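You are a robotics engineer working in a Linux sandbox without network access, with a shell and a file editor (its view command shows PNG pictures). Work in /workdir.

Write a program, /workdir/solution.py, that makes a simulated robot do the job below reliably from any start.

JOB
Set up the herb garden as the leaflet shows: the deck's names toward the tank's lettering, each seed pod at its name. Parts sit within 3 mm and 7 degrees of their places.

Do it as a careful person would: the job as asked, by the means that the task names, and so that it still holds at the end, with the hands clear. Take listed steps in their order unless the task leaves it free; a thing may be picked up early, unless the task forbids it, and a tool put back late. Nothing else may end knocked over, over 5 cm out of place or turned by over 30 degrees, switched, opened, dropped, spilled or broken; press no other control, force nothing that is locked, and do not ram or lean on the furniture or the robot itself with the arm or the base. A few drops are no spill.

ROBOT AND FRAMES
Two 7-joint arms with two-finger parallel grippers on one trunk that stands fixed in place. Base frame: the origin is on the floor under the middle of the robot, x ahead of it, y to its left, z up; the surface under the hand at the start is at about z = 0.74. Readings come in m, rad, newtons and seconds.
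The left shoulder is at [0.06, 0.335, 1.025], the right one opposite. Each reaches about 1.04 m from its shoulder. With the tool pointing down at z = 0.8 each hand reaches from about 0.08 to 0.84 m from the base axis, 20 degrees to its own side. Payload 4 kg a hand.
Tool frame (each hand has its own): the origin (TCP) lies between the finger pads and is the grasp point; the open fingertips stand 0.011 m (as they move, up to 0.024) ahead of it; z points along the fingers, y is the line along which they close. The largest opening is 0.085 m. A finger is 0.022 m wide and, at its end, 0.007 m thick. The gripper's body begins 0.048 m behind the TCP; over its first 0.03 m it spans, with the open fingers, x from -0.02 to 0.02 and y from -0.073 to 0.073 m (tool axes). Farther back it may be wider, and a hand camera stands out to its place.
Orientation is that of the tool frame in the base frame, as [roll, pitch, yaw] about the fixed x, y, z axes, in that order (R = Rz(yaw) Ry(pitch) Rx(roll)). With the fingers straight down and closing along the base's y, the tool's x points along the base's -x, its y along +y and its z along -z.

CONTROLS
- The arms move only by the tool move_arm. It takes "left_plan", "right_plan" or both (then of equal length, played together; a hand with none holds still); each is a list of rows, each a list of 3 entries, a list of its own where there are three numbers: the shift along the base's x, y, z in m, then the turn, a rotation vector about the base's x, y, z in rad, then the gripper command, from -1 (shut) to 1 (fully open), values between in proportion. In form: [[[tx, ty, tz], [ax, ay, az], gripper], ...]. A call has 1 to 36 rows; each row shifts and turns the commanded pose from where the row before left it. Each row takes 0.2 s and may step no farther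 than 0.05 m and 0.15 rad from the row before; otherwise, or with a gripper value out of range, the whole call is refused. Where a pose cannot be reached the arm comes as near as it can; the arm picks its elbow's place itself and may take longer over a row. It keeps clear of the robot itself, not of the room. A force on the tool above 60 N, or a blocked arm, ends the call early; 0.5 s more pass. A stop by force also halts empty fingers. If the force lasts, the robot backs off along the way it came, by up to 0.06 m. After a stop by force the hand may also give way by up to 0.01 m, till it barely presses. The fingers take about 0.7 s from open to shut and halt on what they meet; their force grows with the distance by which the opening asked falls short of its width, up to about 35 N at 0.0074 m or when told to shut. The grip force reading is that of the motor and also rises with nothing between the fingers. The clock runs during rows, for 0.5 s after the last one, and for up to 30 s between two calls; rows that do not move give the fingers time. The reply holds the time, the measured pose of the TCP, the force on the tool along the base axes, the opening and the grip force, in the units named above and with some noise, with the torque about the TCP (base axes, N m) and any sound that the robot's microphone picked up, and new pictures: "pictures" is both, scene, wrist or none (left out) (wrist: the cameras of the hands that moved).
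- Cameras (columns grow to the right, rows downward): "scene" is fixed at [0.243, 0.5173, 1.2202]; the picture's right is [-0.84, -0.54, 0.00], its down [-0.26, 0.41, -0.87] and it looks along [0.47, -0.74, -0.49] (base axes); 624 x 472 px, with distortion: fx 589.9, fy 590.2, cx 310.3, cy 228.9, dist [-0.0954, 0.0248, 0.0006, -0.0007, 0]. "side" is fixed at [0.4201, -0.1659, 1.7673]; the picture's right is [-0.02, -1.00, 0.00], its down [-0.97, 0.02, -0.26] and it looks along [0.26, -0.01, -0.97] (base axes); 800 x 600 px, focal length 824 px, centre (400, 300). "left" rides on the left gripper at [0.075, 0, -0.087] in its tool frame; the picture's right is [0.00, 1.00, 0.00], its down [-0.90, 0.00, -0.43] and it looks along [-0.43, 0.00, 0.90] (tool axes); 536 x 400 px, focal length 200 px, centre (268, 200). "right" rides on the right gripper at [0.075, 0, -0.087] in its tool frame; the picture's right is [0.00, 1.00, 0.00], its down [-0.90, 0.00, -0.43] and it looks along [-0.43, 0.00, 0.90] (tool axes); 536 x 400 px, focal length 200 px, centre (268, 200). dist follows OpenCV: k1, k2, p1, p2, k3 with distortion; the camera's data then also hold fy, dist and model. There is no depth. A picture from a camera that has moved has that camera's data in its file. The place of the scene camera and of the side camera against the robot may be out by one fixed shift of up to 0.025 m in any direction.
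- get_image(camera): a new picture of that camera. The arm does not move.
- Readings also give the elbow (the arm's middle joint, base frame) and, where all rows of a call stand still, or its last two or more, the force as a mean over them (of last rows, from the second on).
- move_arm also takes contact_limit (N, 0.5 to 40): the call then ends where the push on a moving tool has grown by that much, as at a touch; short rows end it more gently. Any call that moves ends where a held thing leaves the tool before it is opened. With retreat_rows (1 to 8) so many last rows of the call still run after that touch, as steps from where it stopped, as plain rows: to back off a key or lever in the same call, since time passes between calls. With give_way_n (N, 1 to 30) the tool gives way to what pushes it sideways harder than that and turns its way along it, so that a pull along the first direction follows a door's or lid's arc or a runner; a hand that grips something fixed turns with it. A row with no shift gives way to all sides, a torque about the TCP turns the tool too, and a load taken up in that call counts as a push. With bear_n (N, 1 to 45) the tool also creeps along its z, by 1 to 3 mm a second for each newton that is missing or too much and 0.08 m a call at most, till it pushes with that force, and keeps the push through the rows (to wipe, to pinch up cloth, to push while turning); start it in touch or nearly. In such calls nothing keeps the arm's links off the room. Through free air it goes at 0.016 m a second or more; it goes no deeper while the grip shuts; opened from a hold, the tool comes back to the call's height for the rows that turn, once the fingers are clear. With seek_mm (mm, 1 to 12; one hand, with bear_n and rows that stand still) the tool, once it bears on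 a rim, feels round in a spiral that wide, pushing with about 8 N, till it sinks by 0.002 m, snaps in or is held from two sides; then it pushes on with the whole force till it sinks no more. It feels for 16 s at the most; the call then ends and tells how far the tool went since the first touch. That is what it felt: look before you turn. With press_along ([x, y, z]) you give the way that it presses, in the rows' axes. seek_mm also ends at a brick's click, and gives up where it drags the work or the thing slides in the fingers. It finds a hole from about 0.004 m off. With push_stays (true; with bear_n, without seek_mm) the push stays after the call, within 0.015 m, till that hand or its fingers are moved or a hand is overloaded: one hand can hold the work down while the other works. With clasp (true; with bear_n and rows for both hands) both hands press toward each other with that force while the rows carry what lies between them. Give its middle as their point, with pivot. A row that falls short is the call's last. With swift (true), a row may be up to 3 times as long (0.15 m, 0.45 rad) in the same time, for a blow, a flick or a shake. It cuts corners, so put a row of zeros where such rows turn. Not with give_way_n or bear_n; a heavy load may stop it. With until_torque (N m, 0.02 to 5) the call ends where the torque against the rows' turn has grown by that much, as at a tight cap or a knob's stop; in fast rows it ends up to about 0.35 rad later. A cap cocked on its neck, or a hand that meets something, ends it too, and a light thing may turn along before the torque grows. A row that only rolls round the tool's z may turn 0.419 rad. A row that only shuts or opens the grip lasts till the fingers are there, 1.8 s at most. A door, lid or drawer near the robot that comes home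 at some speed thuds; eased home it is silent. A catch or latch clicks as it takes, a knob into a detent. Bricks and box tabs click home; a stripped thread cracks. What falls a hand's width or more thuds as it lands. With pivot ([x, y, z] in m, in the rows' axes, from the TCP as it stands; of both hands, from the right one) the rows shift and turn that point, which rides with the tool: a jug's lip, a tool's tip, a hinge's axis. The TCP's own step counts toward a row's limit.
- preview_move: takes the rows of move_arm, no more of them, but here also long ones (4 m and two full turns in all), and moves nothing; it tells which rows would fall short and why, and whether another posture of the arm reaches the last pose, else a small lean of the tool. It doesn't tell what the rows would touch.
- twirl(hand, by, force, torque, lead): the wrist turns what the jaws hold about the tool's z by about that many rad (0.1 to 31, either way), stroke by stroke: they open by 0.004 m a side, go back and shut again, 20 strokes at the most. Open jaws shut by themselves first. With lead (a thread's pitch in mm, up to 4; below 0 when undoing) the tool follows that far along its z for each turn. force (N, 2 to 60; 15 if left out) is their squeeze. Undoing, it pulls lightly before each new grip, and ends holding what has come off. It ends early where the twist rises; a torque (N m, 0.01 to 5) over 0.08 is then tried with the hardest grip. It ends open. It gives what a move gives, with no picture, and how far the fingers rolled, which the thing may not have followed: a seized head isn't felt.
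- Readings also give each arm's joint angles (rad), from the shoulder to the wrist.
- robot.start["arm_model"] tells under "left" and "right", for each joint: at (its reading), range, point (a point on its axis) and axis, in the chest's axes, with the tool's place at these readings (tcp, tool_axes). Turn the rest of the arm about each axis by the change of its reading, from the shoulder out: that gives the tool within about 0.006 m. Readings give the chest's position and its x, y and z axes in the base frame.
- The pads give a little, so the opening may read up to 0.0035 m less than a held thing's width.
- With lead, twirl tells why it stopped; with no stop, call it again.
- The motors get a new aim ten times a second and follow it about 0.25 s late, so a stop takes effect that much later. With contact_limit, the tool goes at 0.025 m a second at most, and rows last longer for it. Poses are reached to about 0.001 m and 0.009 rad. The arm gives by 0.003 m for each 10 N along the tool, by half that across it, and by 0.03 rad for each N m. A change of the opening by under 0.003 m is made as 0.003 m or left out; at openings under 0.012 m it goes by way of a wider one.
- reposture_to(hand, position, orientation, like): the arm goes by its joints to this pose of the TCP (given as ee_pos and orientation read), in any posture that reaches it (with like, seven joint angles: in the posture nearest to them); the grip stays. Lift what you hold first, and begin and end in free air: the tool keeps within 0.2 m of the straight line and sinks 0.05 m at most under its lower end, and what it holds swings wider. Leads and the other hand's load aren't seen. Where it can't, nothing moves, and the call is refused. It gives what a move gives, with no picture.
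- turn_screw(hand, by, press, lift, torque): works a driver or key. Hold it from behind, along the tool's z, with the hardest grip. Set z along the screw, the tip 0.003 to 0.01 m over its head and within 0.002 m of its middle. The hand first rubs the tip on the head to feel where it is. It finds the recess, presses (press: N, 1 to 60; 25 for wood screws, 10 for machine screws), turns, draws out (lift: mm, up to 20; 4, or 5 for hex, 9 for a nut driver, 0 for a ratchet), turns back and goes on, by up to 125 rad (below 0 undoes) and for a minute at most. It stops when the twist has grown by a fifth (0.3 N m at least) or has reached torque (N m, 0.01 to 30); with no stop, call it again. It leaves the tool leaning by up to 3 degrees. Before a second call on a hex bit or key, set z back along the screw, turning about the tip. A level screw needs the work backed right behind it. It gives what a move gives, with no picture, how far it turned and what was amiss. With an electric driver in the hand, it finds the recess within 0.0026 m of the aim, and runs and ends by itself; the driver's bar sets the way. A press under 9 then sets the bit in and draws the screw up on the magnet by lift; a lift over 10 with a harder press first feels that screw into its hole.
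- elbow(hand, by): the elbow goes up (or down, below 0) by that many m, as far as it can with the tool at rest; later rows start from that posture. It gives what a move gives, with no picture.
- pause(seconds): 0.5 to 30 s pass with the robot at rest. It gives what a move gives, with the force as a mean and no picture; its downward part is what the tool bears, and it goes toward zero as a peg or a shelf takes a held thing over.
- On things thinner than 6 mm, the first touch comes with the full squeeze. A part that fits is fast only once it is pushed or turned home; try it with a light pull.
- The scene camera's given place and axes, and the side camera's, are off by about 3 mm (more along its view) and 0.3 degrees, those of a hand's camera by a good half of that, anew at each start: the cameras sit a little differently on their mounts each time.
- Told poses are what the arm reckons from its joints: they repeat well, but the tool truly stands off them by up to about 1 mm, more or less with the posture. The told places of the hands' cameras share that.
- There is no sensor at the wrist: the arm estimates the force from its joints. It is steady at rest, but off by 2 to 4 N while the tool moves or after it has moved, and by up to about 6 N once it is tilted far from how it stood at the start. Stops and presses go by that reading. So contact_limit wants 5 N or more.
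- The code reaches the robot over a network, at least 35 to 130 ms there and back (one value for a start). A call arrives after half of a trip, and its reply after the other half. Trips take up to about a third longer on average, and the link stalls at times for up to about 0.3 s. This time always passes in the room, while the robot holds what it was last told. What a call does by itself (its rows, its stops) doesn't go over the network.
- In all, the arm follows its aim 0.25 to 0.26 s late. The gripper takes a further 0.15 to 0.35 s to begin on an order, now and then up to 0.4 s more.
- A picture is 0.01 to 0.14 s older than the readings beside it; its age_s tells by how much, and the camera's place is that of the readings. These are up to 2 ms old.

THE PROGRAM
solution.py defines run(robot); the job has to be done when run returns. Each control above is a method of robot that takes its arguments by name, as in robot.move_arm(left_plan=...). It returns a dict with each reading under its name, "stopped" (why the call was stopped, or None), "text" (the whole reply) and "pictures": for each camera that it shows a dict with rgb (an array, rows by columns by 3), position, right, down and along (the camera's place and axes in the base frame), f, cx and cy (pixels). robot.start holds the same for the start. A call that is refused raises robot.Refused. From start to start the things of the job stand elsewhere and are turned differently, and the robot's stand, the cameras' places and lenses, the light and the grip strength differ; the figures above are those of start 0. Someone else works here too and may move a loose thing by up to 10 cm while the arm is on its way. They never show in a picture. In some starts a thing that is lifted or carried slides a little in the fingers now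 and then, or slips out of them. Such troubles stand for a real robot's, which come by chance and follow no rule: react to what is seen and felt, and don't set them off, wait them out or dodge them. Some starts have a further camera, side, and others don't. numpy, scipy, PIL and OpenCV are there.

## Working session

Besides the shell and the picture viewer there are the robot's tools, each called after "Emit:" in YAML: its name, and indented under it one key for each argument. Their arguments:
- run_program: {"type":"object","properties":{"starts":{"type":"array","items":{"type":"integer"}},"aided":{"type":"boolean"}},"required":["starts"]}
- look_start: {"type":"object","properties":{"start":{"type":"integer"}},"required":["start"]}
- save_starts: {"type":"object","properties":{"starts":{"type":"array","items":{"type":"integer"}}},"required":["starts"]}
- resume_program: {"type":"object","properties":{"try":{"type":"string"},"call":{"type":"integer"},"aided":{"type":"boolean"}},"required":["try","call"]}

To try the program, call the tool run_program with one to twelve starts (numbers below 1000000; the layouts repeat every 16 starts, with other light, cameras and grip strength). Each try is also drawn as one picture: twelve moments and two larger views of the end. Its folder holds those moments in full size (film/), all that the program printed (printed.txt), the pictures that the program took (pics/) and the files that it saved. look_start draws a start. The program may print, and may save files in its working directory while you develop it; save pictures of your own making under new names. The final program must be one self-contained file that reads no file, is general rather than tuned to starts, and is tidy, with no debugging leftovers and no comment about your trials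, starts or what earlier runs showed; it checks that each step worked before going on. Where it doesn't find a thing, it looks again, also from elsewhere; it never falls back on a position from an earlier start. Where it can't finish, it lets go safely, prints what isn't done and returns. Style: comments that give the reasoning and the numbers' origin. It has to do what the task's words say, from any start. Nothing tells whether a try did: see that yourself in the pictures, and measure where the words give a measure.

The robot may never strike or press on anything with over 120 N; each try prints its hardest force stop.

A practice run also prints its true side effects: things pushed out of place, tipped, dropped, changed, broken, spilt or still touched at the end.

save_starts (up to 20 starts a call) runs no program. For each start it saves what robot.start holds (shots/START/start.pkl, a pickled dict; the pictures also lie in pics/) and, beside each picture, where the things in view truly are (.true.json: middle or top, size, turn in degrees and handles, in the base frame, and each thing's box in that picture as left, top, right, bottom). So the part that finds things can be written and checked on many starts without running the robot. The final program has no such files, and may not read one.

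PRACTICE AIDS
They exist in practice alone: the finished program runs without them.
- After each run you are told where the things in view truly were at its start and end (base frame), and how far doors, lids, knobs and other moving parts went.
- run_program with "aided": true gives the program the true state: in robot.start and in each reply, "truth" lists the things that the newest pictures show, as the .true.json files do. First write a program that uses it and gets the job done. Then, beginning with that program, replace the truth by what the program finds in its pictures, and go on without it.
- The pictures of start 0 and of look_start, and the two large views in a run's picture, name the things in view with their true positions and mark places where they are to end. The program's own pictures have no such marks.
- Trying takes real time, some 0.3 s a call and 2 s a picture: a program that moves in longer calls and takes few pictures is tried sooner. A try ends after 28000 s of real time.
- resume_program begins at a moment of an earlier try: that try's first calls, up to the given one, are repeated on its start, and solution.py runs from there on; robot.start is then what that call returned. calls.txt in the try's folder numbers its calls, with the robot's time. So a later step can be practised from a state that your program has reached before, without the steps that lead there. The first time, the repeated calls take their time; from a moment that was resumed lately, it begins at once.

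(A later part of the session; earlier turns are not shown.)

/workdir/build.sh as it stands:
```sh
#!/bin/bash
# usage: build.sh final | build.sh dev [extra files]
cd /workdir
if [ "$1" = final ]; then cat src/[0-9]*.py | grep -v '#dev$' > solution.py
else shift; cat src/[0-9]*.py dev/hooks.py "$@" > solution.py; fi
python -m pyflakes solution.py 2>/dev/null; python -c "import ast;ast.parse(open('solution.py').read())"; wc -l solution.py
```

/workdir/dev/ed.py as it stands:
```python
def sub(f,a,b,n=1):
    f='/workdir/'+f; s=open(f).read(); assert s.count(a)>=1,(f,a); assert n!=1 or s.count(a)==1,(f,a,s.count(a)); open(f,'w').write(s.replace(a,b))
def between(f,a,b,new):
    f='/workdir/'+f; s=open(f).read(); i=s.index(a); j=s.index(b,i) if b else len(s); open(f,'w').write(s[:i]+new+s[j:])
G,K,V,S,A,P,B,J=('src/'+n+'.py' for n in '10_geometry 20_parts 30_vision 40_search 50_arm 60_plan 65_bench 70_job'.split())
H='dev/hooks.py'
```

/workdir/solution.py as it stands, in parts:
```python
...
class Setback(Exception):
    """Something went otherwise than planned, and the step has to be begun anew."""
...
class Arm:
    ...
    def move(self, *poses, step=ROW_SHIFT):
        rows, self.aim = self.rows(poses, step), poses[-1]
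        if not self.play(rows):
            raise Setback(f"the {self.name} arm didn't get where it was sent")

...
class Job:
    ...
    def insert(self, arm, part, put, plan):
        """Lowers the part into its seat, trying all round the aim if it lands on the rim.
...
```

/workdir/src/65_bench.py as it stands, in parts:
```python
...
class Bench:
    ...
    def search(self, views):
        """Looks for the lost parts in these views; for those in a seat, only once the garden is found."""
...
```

View /tmp/m.png

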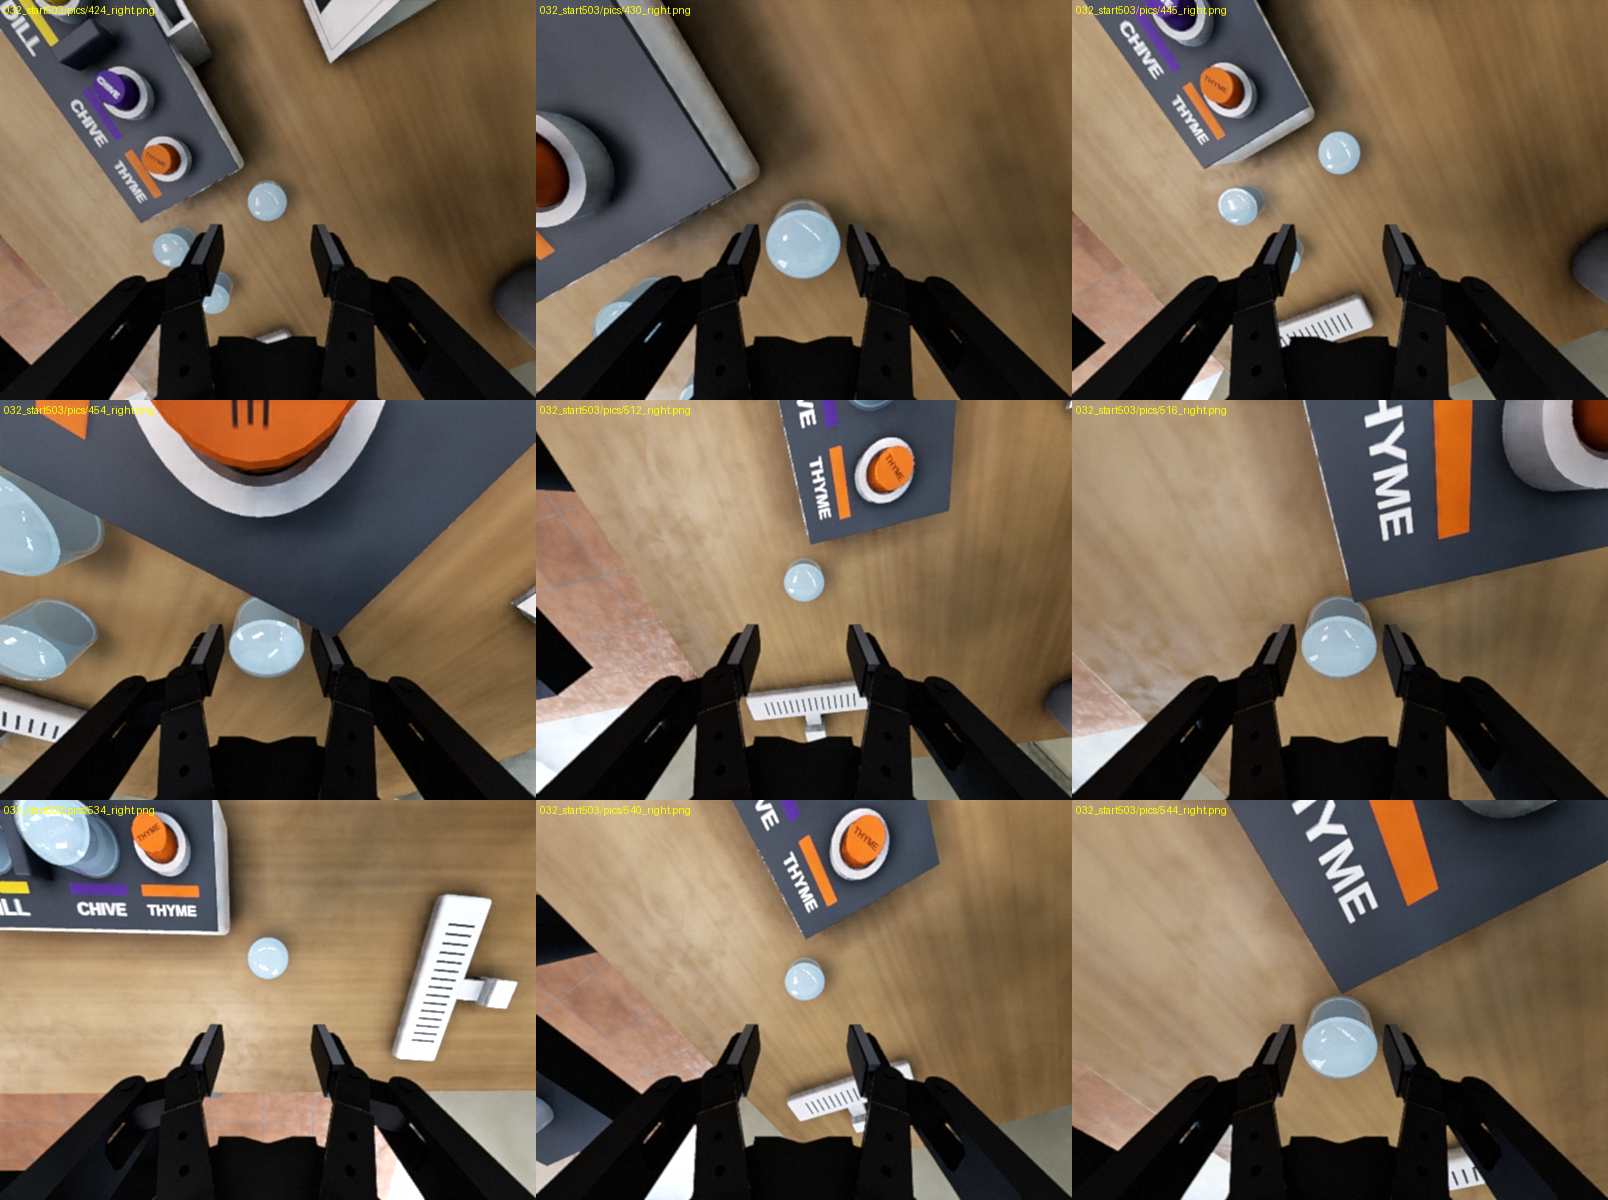

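```bash
cd /workdir && awk '$1>=462 && $1<=479' runs/032_start503/calls.txt | tr '\n' ';'; echo; grep -n "#dev" src/70_job.py src/50_arm.py | cut -c1-200; grep -a -A6 "dome" runs/034_start503/printed.txt | sed 's/ *(v[0-9]*)//g' | cut -c1-200 | head -50
```

```text
462 630.2 s preview_move;463 631.9 s move_arm;464 632.8 s move_arm;465 637.9 s move_arm;466 638.6 s move_arm;467 639.4 s move_arm;468 640.1 s move_arm;469 640.9 s move_arm;470 641.7 s move_arm;471 642.4 s move_arm;472 643.5 s move_arm;473 644.5 s move_arm;474 645.9 s move_arm;475 653.8 s move_arm;476 654.5 s move_arm;477 656.2 s move_arm;478 657.4 s move_arm;479 658.9 s move_arm;
src/70_job.py:81:            note("mount", arm.name, desc(mount), round(found.match, 2), len(views), vs(Part("deck", found.pose)))  #dev
src/70_job.py:112:        note(herbs, "leaflet", found.match, desc(found.pose))  #dev
src/70_job.py:183:                note("== SHOVE", part.kind, arm.name, f"cost {_:.1f}", desc(part.pose), tdesc(arm, before), dpose(before, after), DEV["time"])  #dev
src/70_job.py:216:        note(" gap", arm.gap, arm.reply[arm.name + "_gripper_force"])  #dev
src/70_job.py:234:        note(" held", part.kind, f"m{found.match:.2f} n{found.count:.0f}", dpose(hold, inverse(view.tool) @ found.pose), vs(Part(part.kind, found.pose)), "was", vs(part, view.tool)) 
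src/70_job.py:269:            note(" down", k, f"short {short / MM:.0f}", dpose(put, arm.pose), vs(Part(part.kind, put @ inverse(plan.grip))))  #dev
src/70_job.py:350:        note("==", part.kind, "DETOUR" * (not direct), plan.arm.name, f"cost {plan.cost:.1f}", tdesc(plan.arm, plan.pick), "->", tdesc(plan.arm, plan.put), DEV["time"])  #dev
src/70_job.py:360:            note(" SETBACK", vs(part))  #dev
src/50_arm.py:94:        except self.robot.Refused as e:  #dev
src/50_arm.py:95:            note("REFUSED", e); return False  #dev
src/50_arm.py:98:        note("posture", self.name, self.reply["time_s"], self.reply[self.name + "_joint angles"], self.reply["stopped"], dpose(pose, self.pose))  #dev
src/50_arm.py:175:        if "would fall short" in reply["text"]: note(reply["text"][:200])  #dev
 search dome m0.97 n27  <[1.9 1.5 0.2] yaw 0.0/-93 tilt 0.0/0 z 0.74>
 search dome m1.00 n36  <[0.5 0.5 0.2] yaw 0.0/-76 tilt 0.0/0 z 0.74>
 search dome m0.97 n33  <[0.1 1.5 0.2] yaw -0.0/-97 tilt 0.0/0 z 0.74>
 search dome m1.00 n32  <[0.6 0.8 0.2] yaw 0.0/-83 tilt 0.0/0 z 0.74>
 search post m1.00 n83  <[-0.2 -0.4 -0. ] yaw -9.7/-10 tilt 90.0/90 z 0.74>
 search hood m0.91 n500  [565.7 -631.4 740.0 | 0.0 0.0 175.2]
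['basil', 'dill', 'chive', 'thyme'] leaflet 0.85910344 [875.1 -62.3 744.5 | -29.0 -0.0 -90.6]
== pump  right cost 0.9 az 11 lean 6 tw -45 st 0.569 -> az 359 lean 6 tw -30 st 0.618 91.8
PICK pump right top end toward [-0.  0.  1.] x [ 0.2 -1.   0. ] goal x [-0. -1.  0.] [(-79.0, 0)]
 refit pump m0.89 n75 [ 0.2 1.9 -0. ][-0.  0. -0.9] <[-0.3 1.2 -0.5] yaw -79.7/-79 tilt 0.0/0 z 0.74>
--
== dome  right cost 0.8 az 30 lean 12 tw 26 st 0.661 -> az 59 lean 12 tw 23 st 0.642 481.8
 refit dome m1.00 n36 [-0.5 -0.2 -0. ][ 0. -0. 0.] <[1.4 1.2 0.2] yaw 30.0/-93 tilt 0.0/0 z 0.74>
 refit dome m1.00 n36 [-0.6 0.3 -0. ][ 0. -0. 0.] <[0.9 1.5 0.2] yaw 30.0/-93 tilt 0.0/0 z 0.74>
 gap 0.0423 9.4
 held dome m0.67 n22 [-0.6 -0.  0. ][ 0. -0.2 0. ] <[ 0.2 0.7 -0.3] yaw 59.8/-64 tilt 0.1/0 z 0.851> was <[ 0.5 1.1 -0.2] yaw 59.8/-64 tilt 0.2/0 z 0.851>
 refit deck m0.90 n117 [ 0.5 -0.4 -0. ][-0. -0. -0.2] <[0.9 1.2 0.5] yaw -91.0/-91 tilt 0.0/0 z 0.793>
 refit basket m0.86 n21 [ 0.4 0.3 -0. ][0. 0. 0.] <[0.7 1.8 0.1] yaw -60.8/-91 tilt 0.0/0 z 0.776>
 held dome m0.58 n22 [-0.5 0.1 -0.3][-0. -0.2 -0. ] <[0.7 1.1 0.2] yaw 59.6/-64 tilt 0.4/0 z 0.82> was <[0.8 1.5 0.1] yaw 59.7/-64 tilt 0.2/0 z 0.82>
 refit deck m0.91 n99 [ 0.2 0.5 -0. ][-0. -0. 0.] <[1.1 1.6 0.5] yaw -91.0/-91 tilt 0.0/0 z 0.793>
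 refit basket m0.00 n0 [0. 0. 0.][0. 0. 0.] <[0.9 2.2 0.1] yaw -60.8/-91 tilt 0.0/0 z 0.776>
 down 0 short 0 [-0.3 0.7 0.2][-0.2 0.1 0.4] <[1. 0.5 0.5] yaw 59.4/-64 tilt 0.1/0 z 0.804>
 refit dome m0.81 n36 [-0.3 0.3 0. ][-0. 0. -0.] <[0.6 1.6 0.1] yaw 59.4/-64 tilt 0.0/0 z 0.804>
== dome  right cost 1.0 az 60 lean 12 tw 48 st 0.659 -> az 74 lean 12 tw 42 st 0.641 522.9
 refit dome m1.00 n36 [ 0.6 -0.4 0. ][-0. 0. -0.] <[0.7 1.1 0.2] yaw 60.0/-97 tilt 0.0/0 z 0.74>
 refit dome m1.00 n36 [-0.4 -0.1 0. ][-0. 0. 0.] <[0.2 1. 0.2] yaw 60.0/-97 tilt 0.0/0 z 0.74>
 gap 0.0427 4.3
 held dome m0.69 n22 [-0.6 -0. -0.2][ 0. -0.5 0. ] <[ 0.9 0.3 -0.6] yaw 74.1/-83 tilt 0.3/0 z 0.863> was <[ 1.1 0.7 -0.7] yaw 74.1/-83 tilt 0.2/0 z 0.863>
 refit deck m0.94 n177 [ 0.2 -0.4 -0. ][-0. -0.  0.1] <[1.3 1.2 0.5] yaw -90.9/-91 tilt 0.0/0 z 0.793>
 refit basket m0.96 n26 [ 0.3 0.5 -0. ][ 0. -0. 0.] <[1.1 1.4 0.1] yaw 74.0/-39 tilt 0.0/0 z 0.776>
 held dome m0.83 n22 [-0.8 -0.2 -0.1][ 0. -0.7 0. ] <[ 0.9 1. -0.5] yaw 74.1/-83 tilt 0.8/0 z 0.821> was <[ 1.2 1.5 -0.4] yaw 74.0/-83 tilt 0.3/0 z 0.821>
 refit deck m0.96 n138 [-0.3 0.2 -0. ][-0. -0. -0.] <[1. 1.4 0.5] yaw -90.9/-91 tilt 0.0/0 z 0.793>
 refit basket m0.00 n0 [0. 0. 0.][0. 0. 0.] <[0.8 1.6 0.1] yaw 74.0/-39 tilt 0.0/0 z 0.776>
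 down 0 short 0 [ 0.7 -0.  0. ][ 0.3 -0.1 0.1] <[-0.1 0.9 0.4] yaw 73.9/-83 tilt 0.2/0 z 0.804>
 refit dome m1.00 n36 [ 0.6 -0.1 0. ][-0. 0. -0.] <[0.4 1.5 0.1] yaw 73.9/-83 tilt 0.0/0 z 0.804>
== dome  right cost 0.5 az 60 lean -0 tw 56 st 0.575 -> az 89 lean -0 tw 64 st 0.656 561.7
 refit dome m1.00 n36 [-0. -0.4 0. ][ 0. -0. -0.] <[0.5 0.2 0.2] yaw 60.0/-76 tilt 0.0/0 z 0.74>
 refit dome m1.00 n36 [-0.5 0.7 0. ][-0. 0. 0.] <[0. 0.8 0.2] yaw 60.0/-76 tilt 0.0/0 z 0.74>
 gap 0.0427 4.0
 held dome m0.94 n22 [-0.5 -0.3 0. ][ 0.1 -0.1 -0. ] <[ 0.7 0.4 -0.9] yaw 89.3/-47 tilt 0.3/1 z 0.863> was <[ 1.  0.9 -0.8] yaw 89.3/-47 tilt 0.3/1 z 0.863>
 refit deck m0.92 n141 [-0. -0. -0.][-0. -0.  0.1] <[1. 1.4 0.5] yaw -90.8/-91 tilt 0.0/0 z 0.793>
 refit basket m0.92 n41 [-0.  0.1 0. ][-0. -0. -0.] <[0.7 0.7 0.1] yaw 89.1/-51 tilt 0.0/0 z 0.776>
 held dome m0.84 n22 [-0.1 -0.1 -0.2][ 0.  0.2 -0. ] <[0.3 0.8 0.3] yaw 89.3/-47 tilt 0.2/0 z 0.821> was <[0.5 0.9 0.1] yaw 89.3/-47 tilt 0.2/0 z 0.821>
 refit deck m0.95 n138 [-0.4 0.2 -0. ][ 0. -0. -0.] <[0.5 1.6 0.5] yaw -90.8/-91 tilt 0.0/0 z 0.793>
 refit basket m0.82 n9 [ 0.1 0.2 -0. ][0. 0. 0.] <[0.3 1. 0.1] yaw 89.1/-51 tilt 0.0/0 z 0.776>
 down 0 short 0 [-0.1 0.4 -0.1][ 0.2 0. -0. ] <[0.2 0.4 0.2] yaw 89.0/-47 tilt 0.1/0 z 0.804>
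 refit dome m1.00 n36 [0. 0.1 0. ][-0. -0. -0.] <[0.3 1. 0.1] yaw 89.0/-47 tilt 0.0/0 z 0.804>
== dome  right cost 0.4 az 75 lean -0 tw 63 st 0.560 -> az 89 lean -0 tw 69 st 0.647 603.1
 refit dome m1.00 n36 [-0.2 -0.1 -0. ][0. 0. 0.] <[0.4 0.7 0.2] yaw 75.0/-83 tilt 0.0/0 z 0.74>
 refit dome m0.00 n36 [-0.3 -0.1 0. ][-0. 0. -0.] <[42.2 48.6 0.2] yaw 75.0/-82 tilt 0.0/0 z 0.74>
```

```bash
cd /workdir && python3 - <<'E'
import glob,re,collections
import numpy as np
G=collections.defaultdict(list)
for f in sorted(glob.glob('runs/0[12-3][0-9]_*/printed.txt')):
    kind=None
    for l in open(f,errors='ignore'):
        m=re.search(r'== (\w+) ',l)
        if m: kind=m[1]
        m=re.search(r' gap ([\d.]+) ([\d.]+)',l)
        if m and kind: G[kind].append((float(m[1])*1000,float(m[2]),f.split('/')[1]))
for k,v in G.items():
    a=np.array([x[:2] for x in v]); print(k,len(v),np.percentile(a[:,0],[0,2,10,50,90,98,100]).round(1),np.percentile(a[:,1],[0,2,10,50,90,98,100]).round(1))
print(sorted(G['dome'])[:12]); print(sorted(G['dome'])[-12:])
E
grep -a -c "" /dev/null; grep -a -h "^ *\(.*) *\)\?The .*: " runs/0[12-3][0-9]_*/printed.txt | sed 's/ *(v[0-9]*)//g' | sort | uniq -c | sort -rn | head -30;  grep -a -h "  ! " runs/0[12-3][0-9]_*/printed.txt | sed 's/ *(v[0-9]*)//g; s/[0-9.]\+//g' | sort | uniq -c | sort -rn | cut -c1-260 | head
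```

```text
pump 91 [29.9 30.  39.9 40.  40.1 40.2 40.5] [20.6 21.  22.2 28.2 40.  43.7 44.2]
deck 82 [11.8 11.9 11.9 12.  12.2 27.9 37. ] [20.4 20.8 22.  26.8 39.9 44.1 44.7]
basket 296 [35.5 35.5 35.9 36.5 36.9 37.  37. ] [20.3 20.5 21.2 27.6 40.1 44.  45.2]
basil 69 [22.6 22.6 22.7 22.8 23.1 23.3 23.3] [20.5 20.7 21.5 30.3 41.  44.3 44.9]
dill 68 [22.6 22.6 22.7 22.9 23.2 23.3 23.3] [20.5 20.6 21.4 29.9 40.1 44.2 44.6]
chive 65 [22.6 22.6 22.7 23.  23.2 23.3 23.3] [20.2 20.7 21.2 29.2 40.4 44.1 44.8]
thyme 66 [22.7 22.7 22.7 23.  23.2 23.2 23.3] [20.3 20.5 21.2 30.  41.  44.  45.2]
dome 279 [40.3 42.  42.3 42.8 42.9 43.2 48.3] [ 2.1  2.8  3.4  4.8  7.6 16.3 35. ]
post 69 [21.8 21.8 21.9 22.  22.1 22.1 22.1] [20.4 20.6 21.2 29.4 40.1 43.7 44.8]
hood 69 [31.4 31.5 31.5 31.6 31.7 31.7 31.7] [20.3 20.8 21.7 28.3 40.2 44.1 44.9]
SHOVE 10 [22.6 22.6 22.6 42.9 43.3 43.3 43.3] [ 2.6  2.6  2.8  4.2 23.1 23.2 23.2]
[(40.300000000000004, 31.4, '018_start4'), (40.300000000000004, 34.2, '017_start5'), (40.300000000000004, 35.0, '018_start5'), (40.5, 29.1, '020_start114'), (42.0, 9.3, '020_start119'), (42.0, 10.0, '020_start117'), (42.0, 19.7, '016_start0'), (42.2, 5.0, '014_start105'), (42.2, 5.2, '017_start5'), (42.2, 5.4, '018_start5'), (42.2, 5.5, '018_start4'), (42.2, 6.2, '014_start105')]
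[(43.2, 4.2, '016_start2'), (43.2, 4.3, '013_start24'), (43.2, 4.3, '019_start6'), (43.2, 4.4, '013_start14'), (43.2, 4.4, '015_start6'), (43.2, 4.4, '020_start122'), (43.2, 4.5, '015_start6'), (43.3, 3.0, '012_start8'), (43.3, 3.0, '034_start500'), (43.3, 3.4, '034_start500'), (43.3, 4.2, '019_start8'), (48.300000000000004, 31.8, '016_start0')]
0
     17 The basket: dropped by hook.
     15 The dome: dropped by hook.
     12 The pump: dropped by hook.
     11 The basket: it isn't between the fingers.
      9 The pump: things aren't where they were.
      8 The dome: it left the fingers.
      8 The deck: dropped by hook.
      6 The dome: the jaws didn't close on it as they should.
      6 The dome: it isn't between the fingers.
      6 The dill: dropped by hook.
      5 The post: it isn't between the fingers.
      5 The hood: it left the fingers.
      5 The hood: it doesn't go in.
      4 The pump: it isn't between the fingers.
      4 The post: it doesn't go in.
      4 The post: dropped by hook.
      4 The hood: the garden has been moved.
      4 The dome: things aren't where they were.
      4 The dome: the right arm didn't get where it was sent.
      4 The dome: the garden isn't where it was.
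      4 The basket: it left the fingers.
      4 The basil: dropped by hook.
      3 The thyme: the garden isn't where it was.
      3 The thyme: dropped by hook.
      3 The pump: the fingers met something.
      3 The post: it left the fingers.
      3 The dome: the fingers met something.
      3 The deck: it left the fingers.
      3 The chive: dropped by hook.
      3 The basket: the garden isn't where it was.
    593    ! right  TOUCH []
    195    ! left  TOUCH []
     25    ! right  stopped in row  (right hand): the held thing left the tool; the commanded pose is now the measured one []
      5    ! right  None ['right hand out of reach, approached as far as the arm can: row  (row : joint  at its end ( is at the shoulder); short by  m and  rad)']
      4    ! left  stopped in row  (left hand): the held thing left the tool; the commanded pose is now the measured one []
      1    ! left  None ['left hand out of reach, approached as far as the arm can: row  (row : joint ,  at its end ( is at the shoulder); short by  m and  rad)']
```

```bash
cd /workdir && for r in 018_start4 017_start5 020_start114; do echo "#### $r"; sed 's/ *(v[0-9]*)//g' runs/$r/printed.txt | grep -a -B4 -A3 " gap 0.040[35] \(29\|3[0-9]\)" | grep -a -A7 "== dome" | cut -c1-170; done; for f in $(grep -a -l "dome: the right arm didn't" runs/0[12-3][0-9]_*/printed.txt); do echo "#### $f"; sed 's/ *(v[0-9]*)//g' $f | grep -a -B3 -A1 "dome: the right arm didn't" | cut -c1-190; done
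```

```text
#### 018_start4
== dome  right cost 0.9 az 30 lean 12 tw 24 st 0.670 -> az 73 lean 12 tw 40 st 0.660 1032.0
 refit dome m1.00 n36 [ 0.2 0.1 -0. ][ 0. -0. -0.] <[0.1 0.7 0.1] yaw 30.0/-80 tilt 0.0/0 z 0.74>
 refit dome m1.00 n36 [ 0.2 0. -0. ][-0. 0. 0.] <[0.2 0.7 0.1] yaw 30.0/-80 tilt 0.0/0 z 0.74>
 gap 0.0403 31.4
The dome: the jaws didn't close on it as they should.
 SETBACK <[0.2 0.7 0.1] yaw 30.0/-80 tilt 0.0/0 z 0.74>
 search dome m1.00 n36  <[-0.  0.8 0.1] yaw -0.0/-80 tilt 0.0/0 z 0.74>
#### 017_start5
== dome DETOUR right cost 4.7 az 90 lean 45 tw 96 st 0.612 -> az 90 lean -45 tw 89 st 0.455 992.7
 refit dome m1.00 n72 [0.5 0.2 0. ][ 0. 0. -0.] <[-0.8 1.1 0.2] yaw -90.0/10 tilt 180.0/180 z 0.74>
 refit dome m0.67 n62 [-0.3 -0.6 0. ][ 0. 0. -0.] <[-1.2 0.5 0.2] yaw -90.0/10 tilt 180.0/180 z 0.74>
 gap 0.0403 34.2
The dome: the jaws didn't close on it as they should.
 SETBACK <[-0.2 -0.5 -0.8] yaw -90.0/10 tilt 180.0/180 z 0.74>
 search dome m0.87 n89  <[-0.9 0.5 0.2] yaw -0.0/10 tilt 180.0/180 z 0.74>
#### 020_start114
== dome  right cost 0.4 az 75 lean 0 tw 60 st 0.547 -> az 92 lean 0 tw 67 st 0.655 602.5
 refit dome m1.00 n36 [ 0.2 -0.3 -0. ][ 0. -0. -0.] <[-1.4 -1.5 0.1] yaw 75.0/-61 tilt 0.0/0 z 0.74>
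 refit dome m1.00 n36 [ 0.3 -0.5 -0. ][-0. 0. 0.] <[-1.1 -2.  0.1] yaw 75.0/-61 tilt 0.0/0 z 0.74>
 gap 0.0405 29.1
The dome: the jaws didn't close on it as they should.
 SETBACK <[-1.1 -2. -0.9] yaw 75.0/-61 tilt 0.0/0 z 0.74>
 search dome m1.00 n36  <[-1.1 -1.3 0.1] yaw -0.0/-61 tilt 0.0/0 z 0.74>
#### runs/014_start101/printed.txt
 refit dome m1.00 n36 [-0.1 0.3 -0. ][ 0. -0. -0.] <[0.2 1.1 0.5] yaw 30.0/-83 tilt 0.0/0 z 0.74>
 gap 0.0423 5.9
   ! right 546.4 stopped in row 1 (right hand): the held thing left the tool; the commanded pose is now the measured one []
The dome: the right arm didn't get where it was sent.
 SETBACK <[ 0.2  1.1 -13.5] yaw 30.0/-83 tilt 0.0/0 z 0.754>
#### runs/015_start0/printed.txt
 gap 0.0423 5.5
DROP dome h 33 tilt -20
   ! right 741.0 None ['right hand out of reach, approached as far as the arm can: row 4 (row 4: joint 4 at its end (1 is at the shoulder); short by 0.002 m and 0.122 rad)']
The dome: the right arm didn't get where it was sent.
 SETBACK <[ 5.7  1.7 -32.5] yaw 15.0/-57 tilt 0.0/13 z 0.767>
#### runs/020_start119/printed.txt
   ! right 544.0 stopped in row 1 (right hand): the held thing left the tool; the commanded pose is now the measured one []
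 gap 0.042 9.3
   ! right 545.2 stopped in row 4 (right hand): the held thing left the tool; the commanded pose is now the measured one []
The dome: the right arm didn't get where it was sent.
 SETBACK <[-1.1 0.1 0.2] yaw 60.0/-96 tilt 0.0/0 z 0.74>
#### runs/032_start503/printed.txt
The dome: the jaws didn't close on it as they should.
The dome: the right arm didn't get where it was sent.
The garden is set up.
```

```bash
cd /workdir && python3 - <<'E'
import sys; sys.path.insert(0,'dev')
from ed import *
sub(A,'''            raise Setback(f"the {self.name} arm didn't get where it was sent")''','''            raise Setback(self.reply["stopped"] or f"the {self.name} arm didn't get where it was sent")''')
E
./build.sh final; awk 'length>120' solution.py; python3 /tmp/unused.py; diff final_033.py solution.py; cp solution.py final_035.py
```

```text
1807 solution.py
unused def run
854c854
<             raise Setback(f"the {self.name} arm didn't get where it was sent")
---
>             raise Setback(self.reply["stopped"] or f"the {self.name} arm didn't get where it was sent")
1117a1118,1120
>         # The post's ends are alike. The hand leans over the one that goes up: better the one away from the garden.
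>         if part.kind == "post" and start[:3, 2] @ (target[:3, 3] - part.middle) > 0:
>             cost += 1
```

Emit:
run_program:
  starts: [512,513,514,515,516,517,518,519]

```text
start 512: the program ran to its end; ended at 840 s after 589 calls; force stops 0; side effects: none; picture: runs/035_start512/film.png
truly, at the start (base frame, m): garden tank middle [0.684, -0.155, 0.77], turned -85.0 degrees; water pump middle [0.481, 0.061, 0.763], turned -77.0 degrees; planting deck middle [0.499, -0.147, 0.754], turned -89.0 degrees; grow basket middle [0.68, 0.055, 0.759], turned -83.0 degrees; basil pod middle [0.495, -0.424, 0.764], turned -103.0 degrees; grow dome middle [0.612, -0.353, 0.758], turned -82.0 degrees; grow basket middle [0.681, 0.135, 0.759], turned -99.0 degrees; dill pod middle [0.557, -0.324, 0.764], turned -77.0 degrees; grow dome middle [0.631, -0.43, 0.758], turned -94.0 degrees; grow basket middle [0.75, 0.058, 0.759], turned -72.0 degrees; chive pod middle [0.47, -0.355, 0.764], turned -91.0 degrees; grow dome middle [0.699, -0.35, 0.758], turned -92.0 degrees; grow basket middle [0.76, 0.137, 0.759], turned -110.0 degrees; thyme pod middle [0.549, -0.423, 0.764], turned -100.0 degrees; grow dome middle [0.814, -0.422, 0.758], turned -57.0 degrees; lamp post middle [0.594, 0.099, 0.747], turned 9.0 degrees
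truly, at the end (base frame, m): garden tank middle [0.684, -0.155, 0.77], turned -85.0 degrees; water pump middle [0.67, -0.156, 0.767], turned -85.0 degrees; planting deck middle [0.671, -0.156, 0.807], turned -85.0 degrees; grow basket middle [0.686, -0.254, 0.795], turned -46.0 degrees; basil pod middle [0.669, -0.058, 0.804], turned -66.0 degrees; grow dome middle [0.686, -0.254, 0.822], turned -77.0 degrees; grow basket middle [0.681, -0.195, 0.795], turned -66.0 degrees; dill pod middle [0.673, -0.116, 0.804], turned -57.0 degrees; grow dome middle [0.682, -0.195, 0.822], turned -74.0 degrees; grow basket middle [0.673, -0.115, 0.795], turned -99.0 degrees; chive pod middle [0.681, -0.196, 0.804], turned -68.0 degrees; grow dome middle [0.673, -0.116, 0.822], turned -71.0 degrees; grow basket middle [0.669, -0.058, 0.795], turned -137.0 degrees; thyme pod middle [0.686, -0.254, 0.804], turned -81.0 degrees; grow dome middle [0.669, -0.058, 0.822], turned 9.0 degrees; lamp post middle [0.738, -0.15, 0.845], turned -85.0 degrees
The dome: the jaws didn't close on it as they should.
The dome: it left the fingers.
The garden is set up.

start 513: the program ran to its end; ended at 752 s after 547 calls; force stops 0; side effects: none; picture: runs/035_start513/film.png
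truly, at the start (base frame, m): garden tank middle [0.71, -0.172, 0.77], turned -77.0 degrees; water pump middle [0.474, 0.069, 0.763], turned -70.0 degrees; planting deck middle [0.497, -0.164, 0.754], turned -86.0 degrees; grow basket middle [0.654, 0.032, 0.759], turned -73.0 degrees; basil pod middle [0.563, -0.444, 0.764], turned -111.0 degrees; grow dome middle [0.597, -0.363, 0.758], turned -93.0 degrees; grow basket middle [0.672, 0.116, 0.759], turned -77.0 degrees; dill pod middle [0.653, -0.372, 0.764], turned -65.0 degrees; grow dome middle [0.64, -0.435, 0.758], turned -70.0 degrees; grow basket middle [0.811, 0.065, 0.759], turned -118.0 degrees; chive pod middle [0.47, -0.335, 0.764], turned -97.0 degrees; grow dome middle [0.778, -0.364, 0.758], turned -105.0 degrees; grow basket middle [0.718, 0.052, 0.759], turned -112.0 degrees; thyme pod middle [0.542, -0.37, 0.764], turned -87.0 degrees; grow dome middle [0.71, -0.371, 0.758], turned -82.0 degrees; lamp post middle [0.582, 0.087, 0.747], turned 12.0 degrees
truly, at the end (base frame, m): garden tank middle [0.71, -0.172, 0.77], turned -77.0 degrees; water pump middle [0.697, -0.175, 0.767], turned -78.0 degrees; planting deck middle [0.696, -0.175, 0.807], turned -77.0 degrees; grow basket middle [0.723, -0.27, 0.795], turned -135.0 degrees; basil pod middle [0.679, -0.08, 0.804], turned -83.0 degrees; grow dome middle [0.723, -0.27, 0.822], turned -81.0 degrees; grow basket middle [0.71, -0.214, 0.795], turned -170.0 degrees; dill pod middle [0.693, -0.136, 0.804], turned -51.0 degrees; grow dome middle [0.71, -0.214, 0.822], turned -43.0 degrees; grow basket middle [0.68, -0.08, 0.795], turned -138.0 degrees; chive pod middle [0.71, -0.214, 0.804], turned -88.0 degrees; grow dome middle [0.679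, -0.08, 0.822], turned -93.0 degrees; grow basket middle [0.693, -0.136, 0.795], turned -68.0 degrees; thyme pod middle [0.722, -0.27, 0.804], turned -74.0 degrees; grow dome middle [0.693, -0.136, 0.822], turned -70.0 degrees; lamp post middle [0.763, -0.16, 0.845], turned 103.0 degrees
The garden is set up.

start 514: the program ran to its end; ended at 778 s after 556 calls; force stops 0; side effects: none; picture: runs/035_start514/film.png
truly, at the start (base frame, m): garden tank middle [0.698, -0.124, 0.77], turned -88.0 degrees; water pump middle [0.538, 0.049, 0.763], turned -111.0 degrees; planting deck middle [0.527, -0.14, 0.754], turned -93.0 degrees; grow basket middle [0.666, 0.053, 0.759], turned -113.0 degrees; basil pod middle [0.529, -0.459, 0.764], turned -69.0 degrees; grow dome middle [0.606, -0.337, 0.758], turned -61.0 degrees; grow basket middle [0.67, 0.15, 0.759], turned -64.0 degrees; dill pod middle [0.533, -0.337, 0.764], turned -85.0 degrees; grow dome middle [0.612, -0.447, 0.758], turned -100.0 degrees; grow basket middle [0.784, 0.053, 0.759], turned -72.0 degrees; chive pod middle [0.484, -0.337, 0.764], turned -73.0 degrees; grow dome middle [0.683, -0.353, 0.758], turned -118.0 degrees; grow basket middle [0.817, 0.124, 0.759], turned -126.0 degrees; thyme pod middle [0.547, -0.388, 0.764], turned -96.0 degrees; grow dome middle [0.764, -0.47, 0.758], turned -97.0 degrees; lamp post middle [0.61, 0.111, 0.747], turned 4.0 degrees
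truly, at the end (base frame, m): garden tank middle [0.698, -0.124, 0.77], turned -88.0 degrees; water pump middle [0.684, -0.124, 0.767], turned -88.0 degrees; planting deck middle [0.684, -0.124, 0.807], turned -88.0 degrees; grow basket middle [0.694, -0.221, 0.795], turned -128.0 degrees; basil pod middle [0.685, -0.025, 0.804], turned -32.0 degrees; grow dome middle [0.694, -0.221, 0.822], turned -43.0 degrees; grow basket middle [0.692, -0.163, 0.795], turned -31.0 degrees; dill pod middle [0.688, -0.083, 0.804], turned -39.0 degrees; grow dome middle [0.691, -0.162, 0.822], turned -66.0 degrees; grow basket middle [0.689, -0.083, 0.795], turned -132.0 degrees; chive pod middle [0.691, -0.163, 0.804], turned -46.0 degrees; grow dome middle [0.689, -0.083, 0.822], turned -84.0 degrees; grow basket middle [0.685, -0.025, 0.795], turned 157.0 degrees; thyme pod middle [0.693, -0.221, 0.804], turned -69.0 degrees; grow dome middle [0.686, -0.025, 0.822], turned -65.0 degrees; lamp post middle [0.752, -0.121, 0.845], turned -88.0 degrees
The basket: it isn't between the fingers.
The garden is set up.

start 515: the program ran to its end; ended at 797 s after 579 calls; force stops 0; side effects: none; picture: runs/035_start515/film.png
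truly, at the start (base frame, m): garden tank middle [0.722, -0.164, 0.77], turned -93.0 degrees; water pump middle [0.531, 0.071, 0.763], turned -79.0 degrees; planting deck middle [0.562, -0.138, 0.754], turned -85.0 degrees; grow basket middle [0.668, 0.042, 0.759], turned -80.0 degrees; basil pod middle [0.46, -0.431, 0.764], turned -96.0 degrees; grow dome middle [0.626, -0.365, 0.758], turned -78.0 degrees; grow basket middle [0.66, 0.132, 0.759], turned -98.0 degrees; dill pod middle [0.565, -0.341, 0.764], turned -92.0 degrees; grow dome middle [0.616, -0.453, 0.758], turned -74.0 degrees; grow basket middle [0.762, 0.059, 0.759], turned -85.0 degrees; chive pod middle [0.511, -0.343, 0.764], turned -125.0 degrees; grow dome middle [0.77, -0.375, 0.758], turned -83.0 degrees; grow basket middle [0.777, 0.121, 0.759], turned -120.0 degrees; thyme pod middle [0.552, -0.398, 0.764], turned -102.0 degrees; grow dome middle [0.698, -0.399, 0.758], turned -104.0 degrees; lamp post middle [0.594, 0.127, 0.747], turned -11.0 degrees
truly, at the end (base frame, m): garden tank middle [0.722, -0.164, 0.77], turned -93.0 degrees; water pump middle [0.709, -0.163, 0.767], turned -93.0 degrees; planting deck middle [0.709, -0.163, 0.807], turned -93.0 degrees; grow basket middle [0.709, -0.261, 0.795], turned -82.0 degrees; basil pod middle [0.718, -0.066, 0.804], turned -66.0 degrees; grow dome middle [0.709, -0.261, 0.822], turned -73.0 degrees; grow basket middle [0.713, -0.204, 0.795], turned -85.0 degrees; dill pod middle [0.717, -0.125, 0.804], turned -66.0 degrees; grow dome middle [0.713, -0.204, 0.822], turned -62.0 degrees; grow basket middle [0.717, -0.124, 0.795], turned -44.0 degrees; chive pod middle [0.713, -0.204, 0.804], turned -116.0 degrees; grow dome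 middle [0.719, -0.065, 0.822], turned -55.0 degrees; grow basket middle [0.719, -0.065, 0.795], turned -127.0 degrees; thyme pod middle [0.709, -0.261, 0.804], turned -92.0 degrees; grow dome middle [0.718, -0.124, 0.822], turned -77.0 degrees; lamp post middle [0.776, -0.166, 0.845], turned -93.0 degrees
The dome: the jaws didn't close on it as they should.
The dome: it isn't between the fingers.
The garden is set up.

start 516: the program ran to its end; ended at 845 s after 589 calls; force stops 0; side effects: none; picture: runs/035_start516/film.png
truly, at the start (base frame, m): garden tank middle [0.713, -0.161, 0.77], turned -92.0 degrees; water pump middle [0.52, 0.098, 0.763], turned -82.0 degrees; planting deck middle [0.525, -0.141, 0.754], turned -95.0 degrees; grow basket middle [0.642, 0.029, 0.759], turned -82.0 degrees; basil pod middle [0.55, -0.476, 0.764], turned -121.0 degrees; grow dome middle [0.612, -0.357, 0.758], turned -104.0 degrees; grow basket middle [0.675, 0.101, 0.759], turned -105.0 degrees; dill pod middle [0.528, -0.339, 0.764], turned -90.0 degrees; grow dome middle [0.768, -0.443, 0.758], turned -80.0 degrees; grow basket middle [0.725, 0.028, 0.759], turned -103.0 degrees; chive pod middle [0.455, -0.364, 0.764], turned -100.0 degrees; grow dome middle [0.783, -0.36, 0.758], turned -96.0 degrees; grow basket middle [0.835, 0.106, 0.759], turned -81.0 degrees; thyme pod middle [0.64, -0.436, 0.764], turned -61.0 degrees; grow dome middle [0.709, -0.364, 0.758], turned -94.0 degrees; lamp post middle [0.575, 0.11, 0.747], turned 8.0 degrees
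truly, at the end (base frame, m): garden tank middle [0.713, -0.161, 0.77], turned -92.0 degrees; water pump middle [0.701, -0.16, 0.767], turned -92.0 degrees; planting deck middle [0.7, -0.161, 0.807], turned -92.0 degrees; grow basket middle [0.703, -0.258, 0.795], turned -107.0 degrees; basil pod middle [0.709, -0.063, 0.804], turned -94.0 degrees; grow dome middle [0.703, -0.258, 0.822], turned -90.0 degrees; grow basket middle [0.705, -0.201, 0.795], turned -77.0 degrees; dill pod middle [0.708, -0.12, 0.804], turned -73.0 degrees; grow dome middle [0.708, -0.12, 0.822], turned -37.0 degrees; grow basket middle [0.708, -0.12, 0.795], turned -90.0 degrees; chive pod middle [0.705, -0.201, 0.804], turned -87.0 degrees; grow dome middle [0.709, -0.063, 0.822], turned -68.0 degrees; grow basket middle [0.709, -0.063, 0.795], turned -126.0 degrees; thyme pod middle [0.703, -0.258, 0.804], turned -50.0 degrees; grow dome middle [0.705, -0.201, 0.822], turned -80.0 degrees; lamp post middle [0.768, -0.162, 0.845], turned -92.0 degrees
The pump: it isn't between the fingers.
The dome: it left the fingers.
The garden is set up.

start 517: the program ran to its end; ended at 747 s after 524 calls; force stops 0; side effects: none; picture: runs/035_start517/film.png
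truly, at the start (base frame, m): garden tank middle [0.701, -0.168, 0.77], turned -97.0 degrees; water pump middle [0.466, 0.05, 0.763], turned -64.0 degrees; planting deck middle [0.5, -0.175, 0.754], turned -86.0 degrees; grow basket middle [0.647, 0.045, 0.759], turned -79.0 degrees; basil pod middle [0.467, -0.412, 0.764], turned -88.0 degrees; grow dome middle [0.61, -0.372, 0.758], turned -88.0 degrees; grow basket middle [0.797, 0.07, 0.759], turned -62.0 degrees; dill pod middle [0.54, -0.343, 0.764], turned -80.0 degrees; grow dome middle [0.578, -0.471, 0.758], turned -83.0 degrees; grow basket middle [0.714, 0.065, 0.759], turned -87.0 degrees; chive pod middle [0.44, -0.355, 0.764], turned -106.0 degrees; grow dome middle [0.773, -0.369, 0.758], turned -87.0 degrees; grow basket middle [0.646, 0.127, 0.759], turned -123.0 degrees; thyme pod middle [0.509, -0.437, 0.764], turned -90.0 degrees; grow dome middle [0.66, -0.445, 0.758], turned -83.0 degrees; lamp post middle [0.53, 0.088, 0.747], turned 7.0 degrees
truly, at the end (base frame, m): garden tank middle [0.701, -0.168, 0.77], turned -97.0 degrees; water pump middle [0.688, -0.167, 0.767], turned -97.0 degrees; planting deck middle [0.688, -0.167, 0.807], turned -97.0 degrees; grow basket middle [0.681, -0.264, 0.795], turned -101.0 degrees; basil pod middle [0.706, -0.07, 0.804], turned -49.0 degrees; grow dome middle [0.689, -0.207, 0.822], turned -65.0 degrees; grow basket middle [0.706, -0.07, 0.795], turned -83.0 degrees; dill pod middle [0.698, -0.128, 0.804], turned -56.0 degrees; grow dome middle [0.681, -0.264, 0.822], turned -60.0 degrees; grow basket middle [0.698, -0.128, 0.795], turned -64.0 degrees; chive pod middle [0.689, -0.207, 0.804], turned -80.0 degrees; grow dome middle [0.707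, -0.07, 0.822], turned -64.0 degrees; grow basket middle [0.688, -0.207, 0.795], turned -116.0 degrees; thyme pod middle [0.68, -0.265, 0.804], turned -67.0 degrees; grow dome middle [0.698, -0.128, 0.822], turned -61.0 degrees; lamp post middle [0.755, -0.175, 0.845], turned -97.0 degrees
The garden is set up.

start 518: the program ran to its end; ended at 1030 s after 661 calls; force stops 0; side effects: none; picture: runs/035_start518/film.png
truly, at the start (base frame, m): garden tank middle [0.72, -0.154, 0.77], turned -121.0 degrees; water pump middle [0.462, 0.066, 0.763], turned -111.0 degrees; planting deck middle [0.498, -0.145, 0.754], turned -90.0 degrees; grow basket middle [0.634, 0.035, 0.759], turned -89.0 degrees; basil pod middle [0.551, -0.467, 0.764], turned -97.0 degrees; grow dome middle [0.614, -0.36, 0.758], turned -109.0 degrees; grow basket middle [0.652, 0.094, 0.759], turned -77.0 degrees; dill pod middle [0.555, -0.347, 0.764], turned -89.0 degrees; grow dome middle [0.639, -0.464, 0.758], turned -96.0 degrees; grow basket middle [0.78, 0.036, 0.759], turned -66.0 degrees; chive pod middle [0.46, -0.375, 0.764], turned -110.0 degrees; grow dome middle [0.698, -0.363, 0.758], turned -90.0 degrees; grow basket middle [0.721, 0.113, 0.759], turned -108.0 degrees; thyme pod middle [0.552, -0.392, 0.764], turned -105.0 degrees; grow dome middle [0.779, -0.424, 0.758], turned -102.0 degrees; lamp post middle [0.562, 0.144, 0.747], turned 9.0 degrees
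truly, at the end (base frame, m): garden tank middle [0.72, -0.154, 0.77], turned -121.0 degrees; water pump middle [0.709, -0.147, 0.767], turned -121.0 degrees; planting deck middle [0.708, -0.148, 0.807], turned -121.0 degrees; grow basket middle [0.663, -0.234, 0.795], turned -104.0 degrees; basil pod middle [0.764, -0.066, 0.804], turned -68.0 degrees; grow dome middle [0.663, -0.234, 0.822], turned -94.0 degrees; grow basket middle [0.693, -0.184, 0.795], turned -100.0 degrees; dill pod middle [0.734, -0.117, 0.804], turned -87.0 degrees; grow dome middle [0.693, -0.185, 0.822], turned -67.0 degrees; grow basket middle [0.733, -0.116, 0.795], turned 145.0 degrees; chive pod middle [0.692, -0.185, 0.804], turned -94.0 degrees; grow dome middle [0.734, -0.116, 0.822], turned -73.0 degrees; grow basket middle [0.764, -0.066, 0.795], turned -124.0 degrees; thyme pod middle [0.663, -0.234, 0.804], turned -89.0 degrees; grow dome middle [0.764, -0.066, 0.822], turned -71.0 degrees; lamp post middle [0.767, -0.182, 0.845], turned -121.0 degrees
The deck: it left the fingers.
The basket: it left the fingers.
The garden is set up.

start 519: the program ran to its end; ended at 875 s after 618 calls; force stops 0; side effects: none; picture: runs/035_start519/film.png
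truly, at the start (base frame, m): garden tank middle [0.7, -0.185, 0.77], turned -91.0 degrees; water pump middle [0.504, 0.059, 0.763], turned -79.0 degrees; planting deck middle [0.529, -0.169, 0.754], turned -80.0 degrees; grow basket middle [0.653, 0.041, 0.759], turned -103.0 degrees; basil pod middle [0.451, -0.383, 0.764], turned -98.0 degrees; grow dome middle [0.612, -0.363, 0.758], turned -83.0 degrees; grow basket middle [0.645, 0.144, 0.759], turned -80.0 degrees; dill pod middle [0.526, -0.343, 0.764], turned -100.0 degrees; grow dome middle [0.619, -0.443, 0.758], turned -76.0 degrees; grow basket middle [0.739, 0.058, 0.759], turned -81.0 degrees; chive pod middle [0.475, -0.339, 0.764], turned -91.0 degrees; grow dome middle [0.742, -0.368, 0.758], turned -97.0 degrees; grow basket middle [0.818, 0.076, 0.759], turned -62.0 degrees; thyme pod middle [0.541, -0.408, 0.764], turned -75.0 degrees; grow dome middle [0.752, -0.466, 0.758], turned -93.0 degrees; lamp post middle [0.578, 0.137, 0.747], turned -10.0 degrees
truly, at the end (base frame, m): garden tank middle [0.7, -0.185, 0.77], turned -91.0 degrees; water pump middle [0.686, -0.185, 0.767], turned -91.0 degrees; planting deck middle [0.687, -0.185, 0.807], turned -91.0 degrees; grow basket middle [0.689, -0.283, 0.795], turned -118.0 degrees; basil pod middle [0.695, -0.087, 0.804], turned -72.0 degrees; grow dome middle [0.689, -0.283, 0.822], turned -70.0 degrees; grow basket middle [0.691, -0.224, 0.795], turned -53.0 degrees; dill pod middle [0.693, -0.144, 0.804], turned -72.0 degrees; grow dome middle [0.691, -0.224, 0.822], turned -48.0 degrees; grow basket middle [0.693, -0.144, 0.795], turned -38.0 degrees; chive pod middle [0.691, -0.225, 0.804], turned -74.0 degrees; grow dome middle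 [0.694, -0.144, 0.822], turned -83.0 degrees; grow basket middle [0.695, -0.087, 0.795], turned -63.0 degrees; thyme pod middle [0.69, -0.283, 0.804], turned -62.0 degrees; grow dome middle [0.696, -0.087, 0.822], turned -50.0 degrees; lamp post middle [0.755, -0.187, 0.845], turned -91.0 degrees
The basket: it isn't between the fingers.
The hood: it left the fingers.
The garden is set up.
```

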